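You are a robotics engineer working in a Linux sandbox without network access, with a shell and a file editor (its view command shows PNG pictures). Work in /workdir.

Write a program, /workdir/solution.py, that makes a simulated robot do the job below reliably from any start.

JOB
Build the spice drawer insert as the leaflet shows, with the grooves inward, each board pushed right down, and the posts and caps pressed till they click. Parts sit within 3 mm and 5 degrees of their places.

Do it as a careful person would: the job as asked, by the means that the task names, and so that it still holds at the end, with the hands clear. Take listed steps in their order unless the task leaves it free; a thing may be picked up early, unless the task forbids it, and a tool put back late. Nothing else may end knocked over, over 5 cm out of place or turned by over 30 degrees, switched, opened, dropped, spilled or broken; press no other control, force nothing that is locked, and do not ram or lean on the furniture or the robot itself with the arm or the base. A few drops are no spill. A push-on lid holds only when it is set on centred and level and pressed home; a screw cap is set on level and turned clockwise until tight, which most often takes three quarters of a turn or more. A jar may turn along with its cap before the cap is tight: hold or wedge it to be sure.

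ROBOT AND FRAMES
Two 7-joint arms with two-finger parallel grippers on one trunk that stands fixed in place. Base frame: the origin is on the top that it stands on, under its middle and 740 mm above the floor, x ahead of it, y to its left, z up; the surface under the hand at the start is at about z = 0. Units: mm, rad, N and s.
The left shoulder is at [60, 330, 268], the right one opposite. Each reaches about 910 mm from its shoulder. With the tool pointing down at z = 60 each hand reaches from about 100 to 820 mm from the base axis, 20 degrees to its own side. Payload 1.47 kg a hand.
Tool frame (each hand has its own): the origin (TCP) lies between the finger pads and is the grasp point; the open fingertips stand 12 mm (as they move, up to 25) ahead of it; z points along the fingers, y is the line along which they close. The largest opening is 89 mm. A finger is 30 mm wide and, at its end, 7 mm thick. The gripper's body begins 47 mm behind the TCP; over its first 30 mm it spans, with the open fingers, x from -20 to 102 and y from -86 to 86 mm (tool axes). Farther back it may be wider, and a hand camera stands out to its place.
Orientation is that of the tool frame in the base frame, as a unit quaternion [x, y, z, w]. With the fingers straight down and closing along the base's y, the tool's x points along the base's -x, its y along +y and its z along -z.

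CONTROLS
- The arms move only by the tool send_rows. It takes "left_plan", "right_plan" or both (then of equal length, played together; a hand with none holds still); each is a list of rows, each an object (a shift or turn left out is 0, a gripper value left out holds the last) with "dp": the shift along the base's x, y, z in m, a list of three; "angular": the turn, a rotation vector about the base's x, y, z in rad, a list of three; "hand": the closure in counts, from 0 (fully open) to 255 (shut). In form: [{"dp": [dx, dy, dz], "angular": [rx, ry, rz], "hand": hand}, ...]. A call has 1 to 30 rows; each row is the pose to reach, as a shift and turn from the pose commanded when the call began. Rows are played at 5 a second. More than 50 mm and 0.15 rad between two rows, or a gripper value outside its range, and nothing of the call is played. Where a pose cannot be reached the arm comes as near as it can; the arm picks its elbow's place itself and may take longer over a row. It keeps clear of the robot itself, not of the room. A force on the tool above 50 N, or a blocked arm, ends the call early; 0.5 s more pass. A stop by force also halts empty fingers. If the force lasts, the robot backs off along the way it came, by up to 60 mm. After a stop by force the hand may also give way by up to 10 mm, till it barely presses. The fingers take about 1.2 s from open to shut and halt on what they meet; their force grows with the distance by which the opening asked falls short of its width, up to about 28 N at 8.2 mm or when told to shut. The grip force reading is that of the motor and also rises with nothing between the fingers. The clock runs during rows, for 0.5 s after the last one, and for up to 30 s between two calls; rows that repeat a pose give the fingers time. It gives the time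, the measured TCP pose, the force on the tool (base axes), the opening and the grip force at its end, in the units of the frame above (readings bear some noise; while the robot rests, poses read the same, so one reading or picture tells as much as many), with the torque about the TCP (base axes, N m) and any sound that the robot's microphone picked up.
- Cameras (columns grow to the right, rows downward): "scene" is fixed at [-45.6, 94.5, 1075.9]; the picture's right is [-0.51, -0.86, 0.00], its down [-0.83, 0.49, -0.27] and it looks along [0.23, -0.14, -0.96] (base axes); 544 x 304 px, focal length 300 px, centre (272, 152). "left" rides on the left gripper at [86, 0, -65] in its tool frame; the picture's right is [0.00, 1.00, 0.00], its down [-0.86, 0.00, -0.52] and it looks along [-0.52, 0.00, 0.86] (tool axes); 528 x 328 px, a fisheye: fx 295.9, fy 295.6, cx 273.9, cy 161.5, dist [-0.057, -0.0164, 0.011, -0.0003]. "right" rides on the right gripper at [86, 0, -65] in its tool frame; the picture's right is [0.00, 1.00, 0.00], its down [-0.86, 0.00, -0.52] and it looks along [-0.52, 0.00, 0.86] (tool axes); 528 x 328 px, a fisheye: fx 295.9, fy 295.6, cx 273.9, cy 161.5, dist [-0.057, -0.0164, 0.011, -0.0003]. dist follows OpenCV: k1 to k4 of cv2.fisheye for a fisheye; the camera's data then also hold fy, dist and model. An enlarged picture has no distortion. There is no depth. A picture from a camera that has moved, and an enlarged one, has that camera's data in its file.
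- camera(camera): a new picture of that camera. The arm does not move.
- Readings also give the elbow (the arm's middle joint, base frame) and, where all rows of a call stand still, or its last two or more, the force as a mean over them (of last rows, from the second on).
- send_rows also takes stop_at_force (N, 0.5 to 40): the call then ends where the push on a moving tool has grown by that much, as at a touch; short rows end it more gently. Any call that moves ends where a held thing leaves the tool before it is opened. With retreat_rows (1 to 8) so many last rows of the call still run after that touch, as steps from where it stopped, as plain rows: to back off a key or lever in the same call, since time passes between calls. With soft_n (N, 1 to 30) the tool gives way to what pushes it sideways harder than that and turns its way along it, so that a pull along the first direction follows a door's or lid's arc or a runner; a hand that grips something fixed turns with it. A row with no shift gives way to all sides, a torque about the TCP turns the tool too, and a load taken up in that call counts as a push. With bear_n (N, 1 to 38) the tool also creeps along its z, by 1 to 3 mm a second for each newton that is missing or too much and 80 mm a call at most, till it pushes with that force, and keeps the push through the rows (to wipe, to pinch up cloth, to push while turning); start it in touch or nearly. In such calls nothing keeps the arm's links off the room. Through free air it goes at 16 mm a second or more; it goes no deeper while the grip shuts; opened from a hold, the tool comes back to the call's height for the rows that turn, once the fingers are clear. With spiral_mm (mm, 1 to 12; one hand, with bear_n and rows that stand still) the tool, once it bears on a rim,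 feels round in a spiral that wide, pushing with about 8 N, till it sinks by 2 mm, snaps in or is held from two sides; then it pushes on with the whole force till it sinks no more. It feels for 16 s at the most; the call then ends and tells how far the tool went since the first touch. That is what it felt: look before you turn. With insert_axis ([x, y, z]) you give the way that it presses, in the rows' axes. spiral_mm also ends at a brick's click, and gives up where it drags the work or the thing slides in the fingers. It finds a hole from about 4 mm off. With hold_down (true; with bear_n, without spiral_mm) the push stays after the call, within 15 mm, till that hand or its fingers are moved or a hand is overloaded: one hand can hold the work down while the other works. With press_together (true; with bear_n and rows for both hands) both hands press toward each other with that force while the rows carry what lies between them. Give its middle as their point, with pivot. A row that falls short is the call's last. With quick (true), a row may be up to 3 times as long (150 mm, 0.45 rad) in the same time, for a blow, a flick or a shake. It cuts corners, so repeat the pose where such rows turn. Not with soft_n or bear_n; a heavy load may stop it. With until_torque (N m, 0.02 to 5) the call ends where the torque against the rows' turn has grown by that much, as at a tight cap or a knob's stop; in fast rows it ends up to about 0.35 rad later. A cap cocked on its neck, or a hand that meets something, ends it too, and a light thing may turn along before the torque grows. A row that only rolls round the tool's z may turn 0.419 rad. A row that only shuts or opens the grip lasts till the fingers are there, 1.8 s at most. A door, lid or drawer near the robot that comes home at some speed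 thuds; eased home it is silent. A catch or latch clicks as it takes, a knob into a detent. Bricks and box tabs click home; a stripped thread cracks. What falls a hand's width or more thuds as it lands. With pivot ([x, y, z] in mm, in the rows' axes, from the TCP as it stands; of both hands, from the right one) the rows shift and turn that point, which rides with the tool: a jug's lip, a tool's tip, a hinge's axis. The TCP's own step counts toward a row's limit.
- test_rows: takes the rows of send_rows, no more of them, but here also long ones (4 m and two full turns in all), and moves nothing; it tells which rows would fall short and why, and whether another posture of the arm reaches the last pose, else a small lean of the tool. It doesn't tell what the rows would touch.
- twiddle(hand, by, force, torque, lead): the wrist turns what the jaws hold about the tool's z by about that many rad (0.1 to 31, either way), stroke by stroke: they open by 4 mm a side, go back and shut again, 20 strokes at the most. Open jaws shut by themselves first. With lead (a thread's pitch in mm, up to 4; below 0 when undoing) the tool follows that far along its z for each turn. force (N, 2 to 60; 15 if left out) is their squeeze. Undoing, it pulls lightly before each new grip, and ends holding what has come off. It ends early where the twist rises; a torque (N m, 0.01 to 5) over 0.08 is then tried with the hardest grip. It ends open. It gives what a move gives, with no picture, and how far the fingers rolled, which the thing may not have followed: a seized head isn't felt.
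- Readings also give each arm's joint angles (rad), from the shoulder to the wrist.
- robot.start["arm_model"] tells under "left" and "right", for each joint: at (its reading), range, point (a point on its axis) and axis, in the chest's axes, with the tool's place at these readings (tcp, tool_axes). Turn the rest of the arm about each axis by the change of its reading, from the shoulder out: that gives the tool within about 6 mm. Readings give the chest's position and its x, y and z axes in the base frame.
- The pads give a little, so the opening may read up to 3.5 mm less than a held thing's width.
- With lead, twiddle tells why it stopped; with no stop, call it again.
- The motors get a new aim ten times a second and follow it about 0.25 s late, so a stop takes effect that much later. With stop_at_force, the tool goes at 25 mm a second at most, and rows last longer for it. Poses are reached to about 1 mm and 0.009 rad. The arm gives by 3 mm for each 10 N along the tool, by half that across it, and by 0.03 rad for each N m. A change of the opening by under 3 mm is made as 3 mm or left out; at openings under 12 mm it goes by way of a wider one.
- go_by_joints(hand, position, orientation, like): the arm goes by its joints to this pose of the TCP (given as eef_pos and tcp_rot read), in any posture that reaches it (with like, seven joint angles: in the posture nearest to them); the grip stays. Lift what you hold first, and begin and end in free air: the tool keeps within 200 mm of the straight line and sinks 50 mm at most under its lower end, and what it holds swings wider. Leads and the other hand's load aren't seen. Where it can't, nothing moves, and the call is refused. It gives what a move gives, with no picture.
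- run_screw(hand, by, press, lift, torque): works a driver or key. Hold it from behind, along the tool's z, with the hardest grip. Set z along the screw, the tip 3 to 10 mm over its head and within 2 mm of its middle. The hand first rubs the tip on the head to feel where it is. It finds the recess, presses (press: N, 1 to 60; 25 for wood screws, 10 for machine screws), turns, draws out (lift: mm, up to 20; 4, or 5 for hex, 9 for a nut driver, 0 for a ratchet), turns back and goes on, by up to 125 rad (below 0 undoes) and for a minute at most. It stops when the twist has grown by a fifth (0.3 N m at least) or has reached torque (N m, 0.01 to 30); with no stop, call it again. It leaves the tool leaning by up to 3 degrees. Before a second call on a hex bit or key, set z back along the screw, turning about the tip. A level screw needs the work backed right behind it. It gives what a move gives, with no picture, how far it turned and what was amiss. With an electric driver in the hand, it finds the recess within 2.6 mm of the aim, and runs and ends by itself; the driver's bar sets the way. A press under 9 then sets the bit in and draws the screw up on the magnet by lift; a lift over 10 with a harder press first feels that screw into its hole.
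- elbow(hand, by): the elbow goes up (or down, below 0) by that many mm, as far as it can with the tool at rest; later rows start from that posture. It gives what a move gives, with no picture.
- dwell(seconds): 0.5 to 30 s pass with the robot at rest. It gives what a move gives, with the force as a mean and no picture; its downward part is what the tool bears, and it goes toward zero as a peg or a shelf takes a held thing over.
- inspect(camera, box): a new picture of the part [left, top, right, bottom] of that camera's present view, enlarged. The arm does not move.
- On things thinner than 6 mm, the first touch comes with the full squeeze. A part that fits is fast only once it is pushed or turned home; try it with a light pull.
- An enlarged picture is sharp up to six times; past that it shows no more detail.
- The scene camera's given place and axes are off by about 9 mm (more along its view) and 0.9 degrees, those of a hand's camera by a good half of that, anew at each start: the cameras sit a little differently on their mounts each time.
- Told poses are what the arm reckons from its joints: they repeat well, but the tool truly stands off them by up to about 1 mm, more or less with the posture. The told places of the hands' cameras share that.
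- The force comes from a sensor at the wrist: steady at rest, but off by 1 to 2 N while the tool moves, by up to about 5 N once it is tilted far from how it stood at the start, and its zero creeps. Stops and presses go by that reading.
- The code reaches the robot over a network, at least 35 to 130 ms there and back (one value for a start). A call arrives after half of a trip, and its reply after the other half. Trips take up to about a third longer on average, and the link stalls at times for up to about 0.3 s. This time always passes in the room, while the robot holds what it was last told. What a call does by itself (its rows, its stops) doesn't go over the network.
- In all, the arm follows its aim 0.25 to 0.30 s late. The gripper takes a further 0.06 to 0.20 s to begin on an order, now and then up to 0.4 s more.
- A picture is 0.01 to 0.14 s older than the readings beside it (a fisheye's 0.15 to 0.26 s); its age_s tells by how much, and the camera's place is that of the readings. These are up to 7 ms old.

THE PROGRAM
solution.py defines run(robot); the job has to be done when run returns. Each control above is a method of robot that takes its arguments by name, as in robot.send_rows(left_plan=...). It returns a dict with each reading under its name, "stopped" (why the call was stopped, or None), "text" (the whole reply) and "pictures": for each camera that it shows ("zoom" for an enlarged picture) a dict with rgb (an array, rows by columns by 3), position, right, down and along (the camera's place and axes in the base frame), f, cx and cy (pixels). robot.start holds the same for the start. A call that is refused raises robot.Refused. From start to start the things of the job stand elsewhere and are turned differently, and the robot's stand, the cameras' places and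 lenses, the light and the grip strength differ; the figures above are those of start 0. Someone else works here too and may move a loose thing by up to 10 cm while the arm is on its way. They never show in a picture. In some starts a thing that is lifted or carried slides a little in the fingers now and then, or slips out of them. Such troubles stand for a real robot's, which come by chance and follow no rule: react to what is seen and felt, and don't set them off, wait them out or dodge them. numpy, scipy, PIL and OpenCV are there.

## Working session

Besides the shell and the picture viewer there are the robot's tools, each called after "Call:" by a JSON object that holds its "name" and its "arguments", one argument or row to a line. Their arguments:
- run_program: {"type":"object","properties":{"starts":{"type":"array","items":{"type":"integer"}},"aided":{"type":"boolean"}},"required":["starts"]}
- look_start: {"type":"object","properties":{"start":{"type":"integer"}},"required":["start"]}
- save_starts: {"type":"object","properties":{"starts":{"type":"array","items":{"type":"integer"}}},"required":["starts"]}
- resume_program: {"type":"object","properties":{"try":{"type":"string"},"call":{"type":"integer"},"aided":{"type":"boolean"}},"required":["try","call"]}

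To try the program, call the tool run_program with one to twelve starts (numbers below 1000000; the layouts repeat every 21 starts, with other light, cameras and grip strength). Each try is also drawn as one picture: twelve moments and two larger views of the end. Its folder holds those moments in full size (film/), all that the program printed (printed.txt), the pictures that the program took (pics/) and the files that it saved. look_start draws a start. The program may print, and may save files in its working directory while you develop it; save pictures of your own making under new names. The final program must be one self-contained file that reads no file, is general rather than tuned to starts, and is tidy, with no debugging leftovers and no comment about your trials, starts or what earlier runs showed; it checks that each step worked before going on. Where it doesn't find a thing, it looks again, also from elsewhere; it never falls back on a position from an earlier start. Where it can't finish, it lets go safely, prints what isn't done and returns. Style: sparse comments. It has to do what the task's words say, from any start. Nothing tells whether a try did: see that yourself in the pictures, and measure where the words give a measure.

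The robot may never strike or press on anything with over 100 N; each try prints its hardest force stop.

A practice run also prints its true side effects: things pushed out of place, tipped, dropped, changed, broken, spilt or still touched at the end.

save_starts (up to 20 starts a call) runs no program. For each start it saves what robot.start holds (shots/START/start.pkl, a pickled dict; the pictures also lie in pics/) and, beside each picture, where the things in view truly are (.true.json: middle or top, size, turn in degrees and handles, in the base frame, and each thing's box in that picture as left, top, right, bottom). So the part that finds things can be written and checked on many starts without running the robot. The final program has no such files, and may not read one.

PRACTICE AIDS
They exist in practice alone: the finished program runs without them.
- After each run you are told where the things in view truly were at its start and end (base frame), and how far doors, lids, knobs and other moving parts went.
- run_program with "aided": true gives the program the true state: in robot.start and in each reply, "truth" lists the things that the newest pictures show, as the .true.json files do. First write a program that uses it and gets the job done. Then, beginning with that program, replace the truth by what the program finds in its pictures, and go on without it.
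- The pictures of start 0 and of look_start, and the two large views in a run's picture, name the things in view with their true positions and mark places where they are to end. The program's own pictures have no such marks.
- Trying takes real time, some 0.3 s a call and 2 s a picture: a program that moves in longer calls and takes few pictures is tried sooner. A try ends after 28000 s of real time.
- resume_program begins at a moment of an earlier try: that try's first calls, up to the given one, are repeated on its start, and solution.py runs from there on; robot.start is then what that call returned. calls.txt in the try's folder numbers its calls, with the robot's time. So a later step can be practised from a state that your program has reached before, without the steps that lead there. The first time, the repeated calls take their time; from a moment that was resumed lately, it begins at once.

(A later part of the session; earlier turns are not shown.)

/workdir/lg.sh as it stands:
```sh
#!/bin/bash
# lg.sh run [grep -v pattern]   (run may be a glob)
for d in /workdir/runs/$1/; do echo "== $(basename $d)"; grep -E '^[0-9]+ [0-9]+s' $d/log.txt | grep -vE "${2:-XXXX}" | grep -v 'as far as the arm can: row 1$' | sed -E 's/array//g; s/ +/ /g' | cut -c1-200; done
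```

```bash
cd /workdir && ./lg.sh 072_start84 'track|align|rub ' | sed -n '/^1110 /,/^1290 /p' | cut -c1-150 | head -80; grep -n "def in_hand" -A32 src/c_parts.py
```

```text
1110 1176s plan right long divider 0 [2. 0.6 0.1] [335. 90.] [-180. -0. -0.] [-92. -0. -0.]
1119 1189s grip long divider 5 5.2 [0.41 0.34 0.04] [0.5 0.5 0.1]
1125 1195s in hand [0. 0. 0.] [0. 0. 0.]
1129 1199s in hand [0. 0. 0.] [0. 0. 0.]
1137 1208s probe 1 [ 0.6 0. 0. 6. -12. ]
1139 1210s abut [ 3. 0. 0. 6. -12.] [ 2.6 0.01 -1. ]
1145 1216s probe -1 [-0.6 0. 0. 6. 0. ]
1147 1224s lower 13.4 [ 0.4 -0.4 0.4] [0.04 0.06 0.02] False
1148 1225s hop [1.2 0. ]
1149 1227s lower 13.6 [0.5 0. 0.1] [0.01 0.06 0.01] False
1150 1228s hop [-1.2 0. ]
1151 1230s lower 13.6 [ 0.2 -0.5 -0.1] [0.06 0.04 0.03] False
1152 1231s hop [0. 1.2]
1153 1233s lower 13.7 [ 0.3 -0.6 -0.3] [0.1 0.04 0.02] False
1154 1234s hop [ 0. -1.2]
1155 1236s lower 13.3 [ 0.5 -0.8 0.2] [0.14 0.04 0.01] False
1156 1238s hop [2.4 0. ]
1157 1240s lower 13.5 [ 0.4 -0.8 0.5] [0.1 0.04 0.01] False
1158 1241s hop [-2.4 0. ]
1159 1243s lower 13.3 [-0.2 -1. 0. ] [0.12 0.03 0.06] False
1160 1244s hop [1.2 1.2]
1161 1246s lower 13.5 [ 0. -0.5 1. ] [-0.1 0.05 0.06] False
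1162 1247s hop [-1.2 -1.2]
1163 1249s lower 13.4 [ 0.3 -0.4 0.4] [-0.1 0.02 0.02] False
1164 1250s hop [ 1.2 -1.2]
1165 1252s lower 13.5 [ 0.5 -0.8 0.6] [0.09 0.06 0.08] False
1166 1254s hop [-1.2 1.2]
1167 1256s lower 13.4 [ 0.5 -0.6 0.4] [0.11 0.06 0.02] False
1167 1256s SETBACK a long divider stuck on its way down
1168 1258s STEP 9 long divider
1173 1267s lower 19.2 [ 0. -0.5 0.7] [0.11 0.07 0.02] False
1174 1268s press 65.3 [-1.5 0.2 5.3] False [0.2 0. ]
1175 1268s press 65.3 [-2.5 0.6 7.6] False [0.5 0.1]
1176 1269s press 65.3 [-1.2 0. 9.1] False [ 0.3 -0.1]
1177 1270s press 65.3 [-2.2 0.7 11.2] False [ 0.4 -0.1]
1178 1271s press 65.3 [-1.8 0.7 14.9] False [ 0.4 -0.1]
1178 1271s levelled 13.1
1183 1275s plan right long divider 0 [ 0. -2. 0.2] [ 461. -500.] [120. -0. -0.] [-92. -0. -0.]
1192 1285s grip long divider 5 4.8 [ 0.16 -0.05 -0.31] [ 0.3 -0.2 -0.2]
1199 1294s in hand [-0.35 0.52 -0. ] [0. 0. 4.07]
1203 1298s in hand [-0.03 0.22 -0. ] [-0. -0. -3.38]
1211 1307s probe 1 [ 1.8 0. 0. 6. -12. ]
1213 1309s abut [ 4.2 0. 0. 6. -12. ] [ 2.71 -0.1 -0.2 ]
1219 1315s probe -1 [0.6 0. 0. 6. 0. ]
1221 1325s lower 0.2 [ 0.2 -0.5 0.3] [0.06 0.05 0.02] False
1222 1326s press 63.8 [-0.5 -1.1 2.9] False [0.1 0. ]
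1223 1327s press 63.8 [-2.3 -3. 8.9] False [0.2 0. ]
1224 1327s press 63.7 [-0.6 0.8 9.3] False [0. 0.]
1225 1328s press 63.7 [-1.5 -0.2 12.3] False [0. 0.]
1229 1334s STEP 10 short divider
1234 1340s plan right short divider 0 [2. 0.5 0.5] [ 276. -486.] [-180. -0. -0.] [178. -0. -0.]
1243 1352s grip short divider 5 4.8 [-0.12 0.05 -0.1 ] [ 0.5 -0.2 -0.2]
1249 1358s in hand [-0.03 0.65 -0. ] [0. 0. 1.84]
1253 1362s in hand [-0.03 -0.02 -0. ] [ 0. -0. 0.46]
1261 1371s probe 1 [ 0.6 0. 0. 6. -12. ]
1265 1375s abut [ 5.4 0. 0. 6. -12. ] [ 2.92 -0.48 -0.4 ]
1271 1381s probe -1 [1.8 0. 0. 6. 0. ]
1273 1391s lower 0.0 [ 0.2 -0.3 0.2] [ 0.07 -0.05 0.03] False
1274 1392s press 63.9 [ 0.3 -0.5 1.1] False [0.4 0.1]
1275 1392s press 63.8 [-0.7 -3.1 8. ] False [0.3 0.5]
1276 1393s press 63.8 [-2.9 -1.1 10. ] False [0.4 0.4]
1277 1394s press 63.8 [-2.5 -0.2 13.3] False [0.4 0.3]
1281 1399s STEP 11 short divider
1283 1399s plan right short divider 0 [2. 0.5 0.5] [ 275. -521.] [-180. -0. -0.] [178. -0. -0.]
1292 1410s grip short divider 5 4.8 [-0.12 0.33 -0.39] [ 0.4 -0.1 -0.4]
1298 1417s in hand [-0.02 0.66 -0. ] [-0. 0. 1.75]
1302 1421s in hand [-0.02 0.01 -0. ] [-0. -0. 0.03]
1310 1429s probe 1 [ 0.6 0. 0. 6. -12. ]
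1314 1434s abut [ 5.4 0. 0. 6. -12. ] [ 2.9 0.02 -0.1 ]
1320 1440s probe -1 [1.8 0. 0. 6. 0. ]
1322 1449s lower -0.1 [ 0.3 -0.5 -0.3] [0.09 0.02 0.03] False
1323 1450s press 63.6 [-0.6 -0.7 5.3] False [0.2 0.2]
1324 1451s press 63.6 [ 0.2 -2.5 7.2] False [0.2 0.3]
1325 1452s press 63.6 [-3.2 -2. 11.4] False [0.2 0.3]
1326 1453s press 63.6 [-2.4 -1.8 13.7] False [0.3 0.2]
1329 1457s STEP 12 short divider
1331 1457s plan right short divider 0 [2. 0.8 0.5] [ 276. -451.] [-180. -0. -0.] [178. -0. -0.]
1340 1469s grip short divider 5 5.2 [ 0.38 0.13 -0.52] [ 0.3 0.5 -0.2]
1346 1474s in hand [-0.02 0.62 -0. ] [ 0. -0. 2.6]
1350 1478s in hand [-0.02 0.05 -0. ] [ 0. -0. -0.71]
123:    def in_hand(self, view, pose):
124-        """Where the view shows a held board in the tool's frame; it has to lie flat between the pads."""
125-        found = [(0.55, pose)]
126-        for aside in (0, 0.9, -0.9):
127-            T = view.tool @ pose @ flat(0, aside)
128-            for free, reaches in ((LEVEL, (1.2, 0.8)), ((0,), (3, 1.5)), (LEVEL, (0.8, 0.5))):
129-                T, share = fit([view], self.held, T, free, reaches)
130-            T = inv(view.tool) @ T
131-            if abs(T[:3, 3] @ T[:3, 1]) < 1.4 and norm(T[::2, 1][:2]) < 0.012:
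132-                found.append((share, T))
133-        return max(found, key=lambda f: f[0])[1]
134-
135-
136-LONG_SIDE = Board('long side', 256, 8, 55, ((0, 0), (2, 25), (2, -40)), grooves=(-67.5, 0, 67.5))
137-SHORT_SIDE = Board('short side', 176, 8, 55, ((0, 12), (2, 35), (3, -20)), grooves=(-31.7, 31.7))
138-LONG_DIVIDER = Board('long divider', 266, 5, 50, ((0, 0), (2, 25)), slots=(-67.5, 0, 67.5))
139-SHORT_DIVIDER = Board('short divider', 186, 5, 50, ((0, 8), (2, 0)), slots=(-31.7, 31.7), slotted=-1)
140-BOARDS = LONG_SIDE, SHORT_SIDE, LONG_DIVIDER, SHORT_DIVIDER
141-
142-
143-def spot_strips(view, known):
144-    """Frames on long narrow strips of wood at the height of a board's top, other than the known boxes."""
145-    P = grid(view.area, 2.0, 52.0)
146-    image = view.sample(view['timber'], view.px(P))
147-    image = cv2.morphologyEx(cv2.GaussianBlur(image, (0, 0), 0.7), cv2.MORPH_TOPHAT, np.ones((7, 7)))
148-    free = cv2.erode((view.shows(P) & ~hidden(view.eye, P, known, 2)).astype(np.uint8), np.ones((5, 5)))
149-    image = np.sqrt(image) * free * view.sample(view['wood'], view.px(P))
150-    size, peaks, strips = int(norm(image.shape)), [], []
151-    for yaw in range(180):
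152-        M = cv2.getRotationMatrix2D((image.shape[1] / 2, image.shape[0] / 2), yaw, 1)
153-        M[:, 2] += (size - np.array(image.shape[::-1])) / 2
154-        scores, back = cv2.blur(cv2.warpAffine(image, M, (size, size)), (81, 3)), cv2.invertAffineTransform(M)
155-        peaks += [(scores[v, u], yaw, *(P[0, 0, :2] + 2 * back @ (u, v, 1))) for v, u in enumerate(scores.argmax(1)) if scores[v, u] > 0.2]
```

View /workdir/runs/072_start84/film.png

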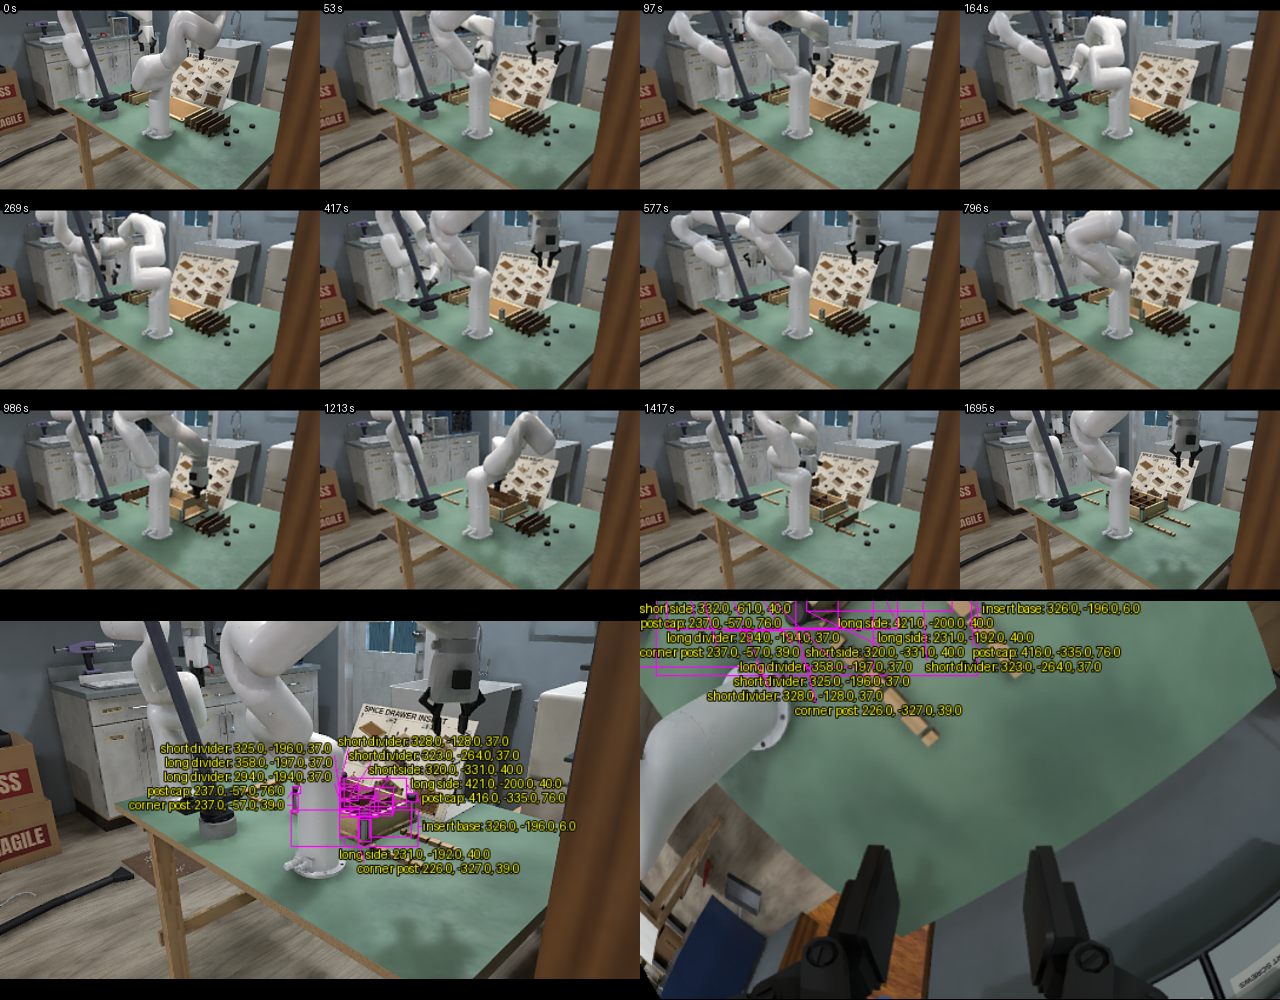

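```bash
cd /workdir && cat fin.py && python fin.py tmp/final.py && wc tmp/final.py && sed -n 1,500p tmp/final.py | head -c 29000
```

```text
# builds the final solution.py from src/ without the log lines
import ast,glob,re,sys
src=''.join(open(f).read() for f in sorted(glob.glob('/workdir/src/[a-z]*.py')))
lines=src.split('\n'); drop=set()
def is_log(n): return isinstance(n,ast.Expr) and isinstance(n.value,ast.Call) and getattr(n.value.func,'id','')=='log'
for node in ast.walk(ast.parse(src)):
    for field in ('body','orelse','finalbody'):
        body=getattr(node,field,None)
        if not isinstance(body,list): continue
        for n in body:
            if is_log(n): drop|=set(range(n.lineno-1,n.end_lineno))
        if body and all(map(is_log,body)):
            assert field=='orelse' and lines[body[0].lineno-2].strip()=='else:',body[0].lineno
            drop.add(body[0].lineno-2)
out='\n'.join(l for k,l in enumerate(lines) if k not in drop)
out=out.replace('_c, arm, grasp, picks','_, arm, grasp, picks').rstrip('\n')+'\n'
assert not re.search(r'(?<![.\w])log\(|_state|\b_c\b|truth',out)
compile(out,'solution.py','exec')
open(sys.argv[1] if sys.argv[1:] else '/workdir/solution.py','w').write(out); print(out.count('\n'),'lines')
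2191 lines
  2191  14393 108286 tmp/final.py
"""Builds the spice drawer insert: posts, sides, dividers and caps, in the leaflet's order."""
import collections
import contextlib
import copy
import functools
import itertools

import cv2
import numpy as np
from scipy.ndimage import gaussian_filter1d
from scipy.spatial.transform import Rotation

DOWN = np.diag([-1.0, 1.0, -1.0])
LENS = np.array([[0.0, -0.8561, -0.5168, 86.2], [1.0, 0.0, 0.0, 0.0],
                 [0.0, -0.5168, 0.8561, -64.6], [0.0, 0.0, 0.0, 1.0]])
MOUNT_PRIOR = (0.5, 0.5, 0.5, 0.25, 0.25, 0.25)
TIP = 25.3
TABLE = (-104, 684, -774, 410)
COLUMN = (60, 330)


class Trouble(Exception):
    """A step did not go as planned."""


class Short(Trouble):
    """An arm could not follow its path."""


class Lost(Trouble):
    """A part is not where it was last seen."""


class Stuck(Lost):
    """No part of a kind can be taken."""


# ---------------------------------------------------------------- geometry

def rot(axis, deg):
    return Rotation.from_euler(axis, deg, degrees=True).as_matrix()


def frame(p=(0, 0, 0), R=None):
    T = np.eye(4)
    T[:3, 3] = p
    if R is not None:
        T[:3, :3] = R
    return T


def flat(x, y, yaw=0.0, z=0.0):
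    return frame((x, y, z), rot('z', yaw))


def inv(T):
    return frame(-T[:3, :3].T @ T[:3, 3], T[:3, :3].T)


def apply(T, P):
    return np.asarray(P, float) @ T[:3, :3].T + T[:3, 3]


def moved(T, dx=0.0, dy=0.0, dz=0.0):
    return frame((dx, dy, dz)) @ T


def at_height(T, z):
    return moved(T, dz=z - T[2, 3])


def twist(v):
    """Frame from a shift in mm and a rotation vector in mrad."""
    return frame(v[:3], Rotation.from_rotvec(np.asarray(v[3:6]) / 1000).as_matrix())


def gap(A, B):
    """Shift and rotation vector that take A to B."""
    return B[:3, 3] - A[:3, 3], Rotation.from_matrix(B[:3, :3] @ A[:3, :3].T).as_rotvec()


def near(A, B, mm, deg):
    d, w = gap(A, B)
    return norm(d) <= mm and norm(w) <= np.radians(deg)


def blend(A, B, t):
    d, w = gap(A, B)
    return frame(A[:3, 3] + t * d, Rotation.from_rotvec(t * w).as_matrix() @ A[:3, :3])


def nudged(T, v):
    """T shifted by v[:3] and turned about its own origin by the rotation vector v[3:]."""
    return frame(T[:3, 3] + v[:3], Rotation.from_rotvec(v[3:]).as_matrix() @ T[:3, :3])


def fill(path, step, turn):
    """Poses along a path, after its first one, at most a step and a turn apart."""
    poses = []
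    for A, B in zip(path, path[1:]):
        d, w = gap(A, B)
        n = int(np.ceil(max(norm(d) / step, norm(w) / turn) - 1e-6))
        poses += [blend(A, B, k / n) for k in range(1, n + 1)]
    return poses


def thinned(path, n):
    return [path[k] for k in np.unique(np.linspace(0, len(path) - 1, n).round().astype(int))]


def norm(v):
    return np.linalg.norm(v, axis=-1)


def wrap(deg, period=360.0):
    return (deg + period / 2) % period - period / 2


def yaw_of(T):
    return np.degrees(np.arctan2(T[1, 0], T[0, 0]))


def wrist(yaw, lean=0.0, roll=0.0):
    """Tool axes; a positive lean raises the camera's side, and without a roll the jaws close level."""
    return Rotation.from_euler('ZYX', (yaw, lean, roll), degrees=True).as_matrix() @ DOWN


def wrist_angles(T):
    R = T[:3, :3] @ DOWN
    yaw = np.degrees(np.arctan2(-R[0, 1], R[1, 1]) if abs(R[2, 1]) < abs(R[2, 0]) else np.arctan2(R[1, 0], R[0, 0]))
    R = rot('z', -yaw) @ R
    return np.r_[yaw, np.degrees(np.arctan2(-R[(2, 1), (0, 2)], R[(0, 1), (0, 1)]))]


def eye_pose(eye, yaw, lean):
    R = wrist(yaw, lean)
    return frame(np.asarray(eye, float) - R @ LENS[:3, 3], R)


def view_pose(point, dist, yaw, lean, above=6.0):
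    """Tool pose from which the point shows a little above the picture's middle."""
    R = wrist(yaw, lean)
    a = np.radians(above)
    return frame(np.asarray(point, float) - R @ apply(LENS, (0, -dist * np.sin(a), dist * np.cos(a))), R)


def within(T, P, a, b):
    q = apply(inv(T), P)
    return (np.abs(q[..., 0]) < a) & (np.abs(q[..., 1]) < b)


def box(lo, hi):
    lo, hi = np.array(lo, float), np.array(hi, float)
    return frame((lo + hi) / 2), np.abs(hi - lo) / 2


def posed(T, boxes):
    return [(T @ B, half) for B, half in boxes]


def skin(boxes, step):
    """Points on the faces of the boxes."""
    points = []
    for T, half in boxes:
        P = np.stack(np.meshgrid(*(np.linspace(-h, h, int(2 * h / step) + 2) for h in half)), -1).reshape(-1, 3)
        points.append(apply(T, P[(np.abs(P) > half - 1e-6).any(1)]))
    return np.concatenate(points)


def inside(P, boxes, grow=0.0):
    """Which points lie in one of the boxes."""
    out = np.zeros(P.shape[:-1], bool)
    for T, half in boxes:
        out |= (np.abs(apply(inv(T), P)) < half + grow).all(-1)
    return out


def hidden(eye, P, boxes, grow=0.0):
    """Which points lie behind one of the boxes as seen from the eye."""
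    out = np.zeros(P.shape[:-1], bool)
    for T, half in boxes:
        o = (eye - T[:3, 3]) @ T[:3, :3]
        d = (P - eye) @ T[:3, :3]
        d = np.where(np.abs(d) < 1e-9, 1e-9, d)
        a, b = (-half - grow - o) / d, (half + grow - o) / d
        near, far = np.minimum(a, b).max(-1), np.maximum(a, b).min(-1)
        out |= (near < far) & (far > 0) & (near < 1)
    return out


def tip_reach(width):
    return float(np.interp(width, [0, 25, 47, 68, 89], [24.6, TIP, 23.6, 19.2, 12.3]))


def finger_boxes(width):
    tip, y, boxes = tip_reach(width), width / 2, []
    for s in (1, -1):
        boxes += [box((-16.5, s * y, tip - 42), (16.5, s * (y + 7), tip)),
                  box((-8, s * y, tip - 42), (8, s * (y + 13), tip - 11)),
                  box((-17, s * y, tip - 62), (17, s * (y + 19), tip - 36)),
                  box((-17, s * y, tip - 95), (17, s * min(y + 53, 87), tip - 58))]
    return boxes


def hand_boxes(width):
    """The fingers, the gripper, its camera and the wrist."""
    return finger_boxes(width) + [box((-30, -56, -62), (30, 56, -35)), box((-41, -56, -152), (41, 56, -60)),
                                  box((-60, -25, -118), (-30, 25, -73)), box((38, -30, -125), (116, 30, -62)),
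                                  box((60, -30, -62), (104, 30, -44)), box((-46, -46, -292), (46, 46, -150))]


@functools.lru_cache
def hand_points(width):
    boxes = hand_boxes(width)
    return np.r_[skin(boxes[:8], 7), skin(boxes[8:-1], 10), skin(boxes[-1:], 16)]


RING = np.array([rot('z', a) @ ((76, 0, -247) + rot('y', b) @ (52, 0, 0)) for a in range(0, 360, 8) for b in range(0, 360, 20)])


# ---------------------------------------------------------------- pictures

class Camera:
    """What is learnt about a hand camera: how it sits on its mount and how it shows the table's colour."""

    def __init__(self):
        self.mount = np.zeros(6)
        self.table = None


class View:
    """A hand camera's picture, with the tool pose that it was taken from."""

    def __init__(self, pic, camera, width):
        self.rgb = np.asarray(pic['rgb'], np.float32)
        u, _, v = np.linalg.svd(np.array([pic['right'], pic['down'], pic['along']], float).T)
        self.told = frame(pic['position'], u @ v)
        self.tool = self.told @ inv(LENS)
        self.dist = pic.get('dist') if pic.get('model') == 'fisheye' else None
        self.f = np.array([pic['f'], pic.get('fy') or pic['f']], float)
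        self.c = np.array([pic['cx'], pic['cy']], float) - (0.0 if self.dist is None else 0.45)
        self.size = np.array(self.rgb.shape[1::-1])
        self.blockers = posed(self.tool, finger_boxes(width))
        self.camera, self.maps, self.smalls = camera, {}, None
        if camera.table is None:
            camera.table = self.table_colour()

    @property
    def cam(self):
        return self.told @ twist(self.camera.mount)

    @property
    def eye(self):
        return self.cam[:3, 3]

    @property
    def area(self):
        """The part of the table that lies near enough to show well."""
        x, y, _ = self.eye
        return max(x - 260, TABLE[0]), min(x + 260, TABLE[1]), max(y - 240, TABLE[2]), min(y + 240, TABLE[3])

    def without(self, load):
        """The view less what the load, if any, takes up of it."""
        view = copy.copy(self)
        view.blockers = self.blockers + (load.boxes(self.tool) if load else [])
        return view

    def px(self, P, cam=None):
        cam = self.cam if cam is None else cam
        q = (np.asarray(P, float) - cam[:3, 3]) @ cam[:3, :3]
        if self.dist is None:
            return self.c + self.f * q[..., :2] / np.maximum(q[..., 2:], 1e-3)
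        r = np.maximum(np.hypot(q[..., 0], q[..., 1]), 1e-9)
        a = np.minimum(np.arctan2(r, q[..., 2]), 1.5)
        k, a2 = self.dist, a * a
        a = a * (1 + a2 * (k[0] + a2 * (k[1] + a2 * (k[2] + a2 * k[3]))))
        return self.c + self.f * q[..., :2] * (a / r)[..., None]

    def inside(self, uv, margin=1.0):
        ok = ((uv >= margin) & (uv <= self.size - 1 - margin)).all(-1)
        return ok if self.dist is None else ok & (norm(uv - self.c) < 285 - margin)

    def shows(self, P, margin=1.0, grow=2.0):
        P = np.asarray(P, float)
        return self.inside(self.px(P), margin) & ~hidden(self.eye, P, self.blockers, grow)

    def sample(self, image, uv):
        shape = uv.shape[:-1]
        uv = uv.reshape(-1, 2).astype(np.float32)
        n = len(uv)
        uv = np.concatenate([uv, np.zeros((1024 - n % 1024, 2), np.float32)]).reshape(-1, 1024, 2)
        out = cv2.remap(image, uv, None, cv2.INTER_LINEAR, borderMode=cv2.BORDER_REPLICATE)
        return out.reshape((-1,) + image.shape[2:])[:n].reshape(shape + image.shape[2:])

    def mean(self, kind, P):
        """The mean of a map over those of the points that show."""
        P = np.asarray(P, float).reshape(-1, 3)
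        P = P[self.shows(P)]
        return float(self.sample(self[kind], self.px(P)).mean()) if len(P) else np.nan

    def table_colour(self):
        P = grid((0, 600, -700, 380), 8.0, 0.0)
        c = np.log(self.sample(cv2.blur(self.rgb, (3, 3)), self.px(P))[self.shows(P)] + 2)
        c = c[c[:, 1] > np.percentile(c[:, 1], 25)]
        red = c[:, 0] - c[:, 1]
        return np.exp(np.median(c[np.abs(red - np.percentile(red, 15)) < 0.06], 0)).astype(np.float32)

    def __getitem__(self, kind):
        """A map of the picture, with the colours taken relative to the table's."""
        if not self.maps:
            rel = (self.rgb + 2) / self.camera.table
            r, g, b = np.log(cv2.GaussianBlur(rel, (0, 0), 0.7 if self.dist is not None else 1.5)).transpose(2, 0, 1)
            wood, grey = ramp(r - b, 0.14, 0.32), ramp((r + b) / 2 - g, 0.05, 0.14)
            table = (1 - wood) * (1 - grey)
            level = np.median(g[table > 0.8]) if (table > 0.8).mean() > 0.05 else 0.0
            dark, redness = ramp(level - g, 0.35, 0.7), r - g - 0.2 * (g - level)
            r, g, b = (rel / np.exp(level)).transpose(2, 0, 1)
            self.maps = dict(wood=wood, table=table, metal=grey * (1 - wood) * (1 - dark), black=grey * (1 - wood) * dark,
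                             bright=0.55 * r + 0.35 * g + 0.1 * b, timber=r - 0.75 * b, steel=3 * (b - 0.85 * g),
                             shade=-(r + g + b) / 3, pale=wood * (1 - dark), redness=redness, colour=np.dstack([r, g, b]))
        return np.ascontiguousarray(self.maps[kind], np.float32)


def ramp(x, lo, hi):
    return np.clip((x - lo) / (hi - lo), 0, 1)


def grid(area, res, z):
    x, y = np.meshgrid(np.arange(area[0], area[1], res), np.arange(area[2], area[3], res))
    return np.stack([x, y, np.full_like(x, z)], -1)


def around(T, r):
    return T[0, 3] - r, T[0, 3] + r, T[1, 3] - r, T[1, 3] + r


def rect(a, b, x=0.0, y=0.0):
    return np.array([(x - a, y - b), (x + a, y - b), (x + a, y + b), (x - a, y + b)], float)


def disc(r, n=24):
    a = np.arange(n) * 2 * np.pi / n
    return r * np.c_[np.cos(a), np.sin(a)]


def stencil(polygons, yaw, res, half):
    size = 2 * half + 1
    fine = np.zeros((4 * size, 4 * size), np.uint8)
    for p in polygons:
        uv = 4 * (p @ rot('z', yaw)[:2, :2].T / res + half) + 1.5
        cv2.fillPoly(fine, [np.round(16 * uv).astype(np.int32)], 255, shift=4)
    return cv2.resize(fine, (size, size), interpolation=cv2.INTER_AREA).astype(np.float32) / 255


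def match(image, seen, P, cores, rims, yaws, apart, count=1):
    """Places on a level grid where the image is high within all cores and low in all rims, as (score, pose)."""
    res = P[0, 1, 0] - P[0, 0, 0]
    half = int(max(norm(p).max() for p in cores + rims) / res) + 1
    seen = seen.astype(np.float32)
    best, turn = np.full(seen.shape, -1.0), np.zeros(seen.shape)

    def mean(kernel, unseen):
        weight = cv2.filter2D(seen, -1, kernel / kernel.sum(), borderType=cv2.BORDER_CONSTANT)
        total = cv2.filter2D(image * seen, -1, kernel / kernel.sum(), borderType=cv2.BORDER_CONSTANT)
        return np.where(weight > 0.5, total / np.maximum(weight, 0.5), unseen)

    for yaw in yaws:
        outside = 1 - stencil(cores, yaw, res, half)
        score = (np.min([mean(stencil([p], yaw, res, half), -9) for p in cores], 0)
                 - np.max([mean(stencil([p], yaw, res, half) * outside, 9) for p in rims], 0))
        turn, best = np.where(score > best, yaw, turn), np.maximum(score, best)
    found = []
    for _ in range(count):
        k = np.unravel_index(best.argmax(), best.shape)
        if best[k] > 0:
            found.append((float(best[k]), flat(P[k][0], P[k][1], turn[k], P[k][2])))
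        best[norm(P[..., :2] - P[k][:2]) < apart] = -1
    return found


def scan(view, kind, area, res, z, *args):
    """Matches on a level plane in one of the view's maps, with the grey feet of the arms' columns blanked out."""
    P = grid(area, res, z)
    x, y, _ = np.moveaxis(view.eye + (P - view.eye) * (view.eye[2] - 8) / (view.eye[2] - z), -1, 0)
    clear = np.hypot(x - COLUMN[0], np.abs(y) - COLUMN[1]) > 66
    return match(view.sample(view[kind], view.px(P)) * clear, view.shows(P), P, *args)


class Outline:
    """Points on a thing's edges, with the edge's direction and the side on which the picture is higher."""

    def __init__(self, kind):
        self.kind = kind
        self.P, self.along, self.high = np.zeros((3, 0, 3))

    def line(self, a, b, high, step, trim=0.0):
        a, b = np.array(a, float), np.array(b, float)
        length = norm(b - a)
        n = max(1, round((length - 2 * trim) / step))
        t = trim + (np.arange(n) + 0.5) * (length - 2 * trim) / n
        along = np.tile((b - a) / length, (n, 1))
        self.P = np.r_[self.P, a + t[:, None] * along]
        self.along, self.high = np.r_[self.along, along], np.r_[self.high, np.tile(high, (n, 1))]
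        return self

    def loop(self, polygon, z, step, sign=1, trim=0.0, skip=()):
        """The edges of a level, anticlockwise polygon; the picture is higher inside it if the sign is positive."""
        for k, (a, b) in enumerate(zip(polygon, np.roll(polygon, -1, 0))):
            if k not in skip:
                self.line((*a, z), (*b, z), sign * np.array([a[1] - b[1], b[0] - a[0], 0]) / norm(b - a), step, trim)
        return self

    def join(self, other, T):
        self.P, R = np.r_[self.P, apply(T, other.P)], T[:3, :3].T
        self.along, self.high = np.r_[self.along, other.along @ R], np.r_[self.high, other.high @ R]


def silhouette(kind, corners, eye):
    """The outline of a convex body as seen from the eye; the picture is higher inside it."""
    middle = corners.mean(0)
    axes = np.linalg.svd((middle - eye)[None])[2]
    q = (corners - eye) @ axes.T
    rim = corners[cv2.convexHull((q[:, 1:] / q[:, :1]).astype(np.float32), returnPoints=False)[:, 0]]
    outline = Outline(kind)
    for a, b in zip(rim, np.roll(rim, -1, 0)):
        n = np.cross(b - a, a - eye)
        outline.line(a, b, n * np.sign(n @ (middle - a)) / norm(n), 1.5)
    return outline


def find_edges(view, outline, T, reach, blockers=()):
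    """Looks for each edge point within reach (mm) of its expected place.

    Gives the points tried, which of them were found, where in the picture, the normals there and pixels per mm.
    """
    P = apply(T, outline.P)
    uv = view.px(P)
    tried = np.flatnonzero(view.shows(P, 4, 1.0) & ~hidden(view.eye, P, blockers, 0.8))
    P, uv = P[tried], uv[tried]
    t = view.px(P + 0.1 * outline.along[tried] @ T[:3, :3].T) - uv
    t /= norm(t)[:, None] + 1e-9
    n = np.c_[-t[:, 1], t[:, 0]]
    scale = ((view.px(P + 0.1 * outline.high[tried] @ T[:3, :3].T) - uv) * n).sum(1) / 0.1
    n, scale = n * np.sign(scale)[:, None], np.abs(scale)
    radius = np.clip(reach * scale, 1.5, 45)
    s = np.arange(-radius.max(initial=2) - 4, radius.max(initial=2) + 4, 0.5)
    xy = uv[:, None, None] + s[:, None, None] * n[:, None, None] + np.arange(-2.0, 3)[:, None] * t[:, None, None]
    slope = 2 * gaussian_filter1d(view.sample(view[outline.kind], xy).mean(2), 2 if view.dist is not None else 3, 1, order=1)
    slope = norm(slope) if outline.kind == 'colour' else slope
    peak = (slope >= np.roll(slope, 1, 1)) & (slope >= np.roll(slope, -1, 1)) & (np.abs(s) <= radius[:, None])
    k = (peak * np.sqrt(np.maximum(slope, 0)) * (1 - 0.5 * (s / radius[:, None]) ** 2)).argmax(1).clip(1, len(s) - 2)
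    i = np.arange(len(k))
    a, b, c = slope[i, k - 1], slope[i, k], slope[i, k + 1]
    at = uv + n * (s[k] + 0.25 * np.clip((a - c) / np.minimum(a - 2 * b + c, -1e-9), -1, 1))[:, None]
    return tried, peak[i, k] & (b > 0.012) & view.inside(at, 2), at, n, scale


def fit(views, outline, T, free, reaches, blockers=(), camera=None):
    """Moves a thing (and the mount of a camera, if given) until its edges meet those in the pictures.

    The free motions are indices into its own shift and turn. Gives the pose and the share of edge points that agree.
    """
    free, share = list(free), 0.0
    for reach in reaches:
        seen = [(view, *find_edges(view, outline, T, reach, blockers)) for view in views]
        if sum(ok.sum() for _, _, ok, *_ in seen) < 8:
            return T, 0.0

        def placed(x):
            v = np.zeros(6)
            v[free] = x[:len(free)]
            return T @ twist(v)

        def misses(x):
            out, Q = [], apply(placed(x), outline.P)
            for view, tried, ok, at, n, scale in seen:
                cam = view.told @ twist(x[-6:]) if camera else view.cam
                miss = ((view.px(Q[tried[ok]], cam) - at[ok]) * n[ok]).sum(1)
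                out.append(miss / np.maximum(0.25 * reach * scale[ok], 0.4))
            return np.concatenate(out)

        x = np.r_[np.zeros(len(free)), camera.mount if camera else []]
        prior = np.r_[np.where(np.array(free) < 3, 0.5 / reach, 0.007), MOUNT_PRIOR if camera else []] ** 2
        miss = misses(x)
        J = np.stack([(misses(x + step) - miss) / 0.01 for step in 0.01 * np.eye(len(x))], 1)
        for k in range(8):
            Jw = J / (1 + (miss / max(1, 4 - k)) ** 2)[:, None]
            x = x - np.linalg.solve(Jw.T @ J + np.diag(prior), Jw.T @ miss + prior * x)
            miss = misses(x)
        T = placed(x)
        if camera:
            camera.mount = x[-6:]
        share = (np.abs(miss) < 2).sum() / sum(len(tried) for _, tried, *_ in seen)
    return T, share


# ---------------------------------------------------------------- the parts

LEVEL = (0, 1, 5)
SOCKETS = np.array([(135, 95), (-135, 95), (-135, -95), (135, -95)], float)
```

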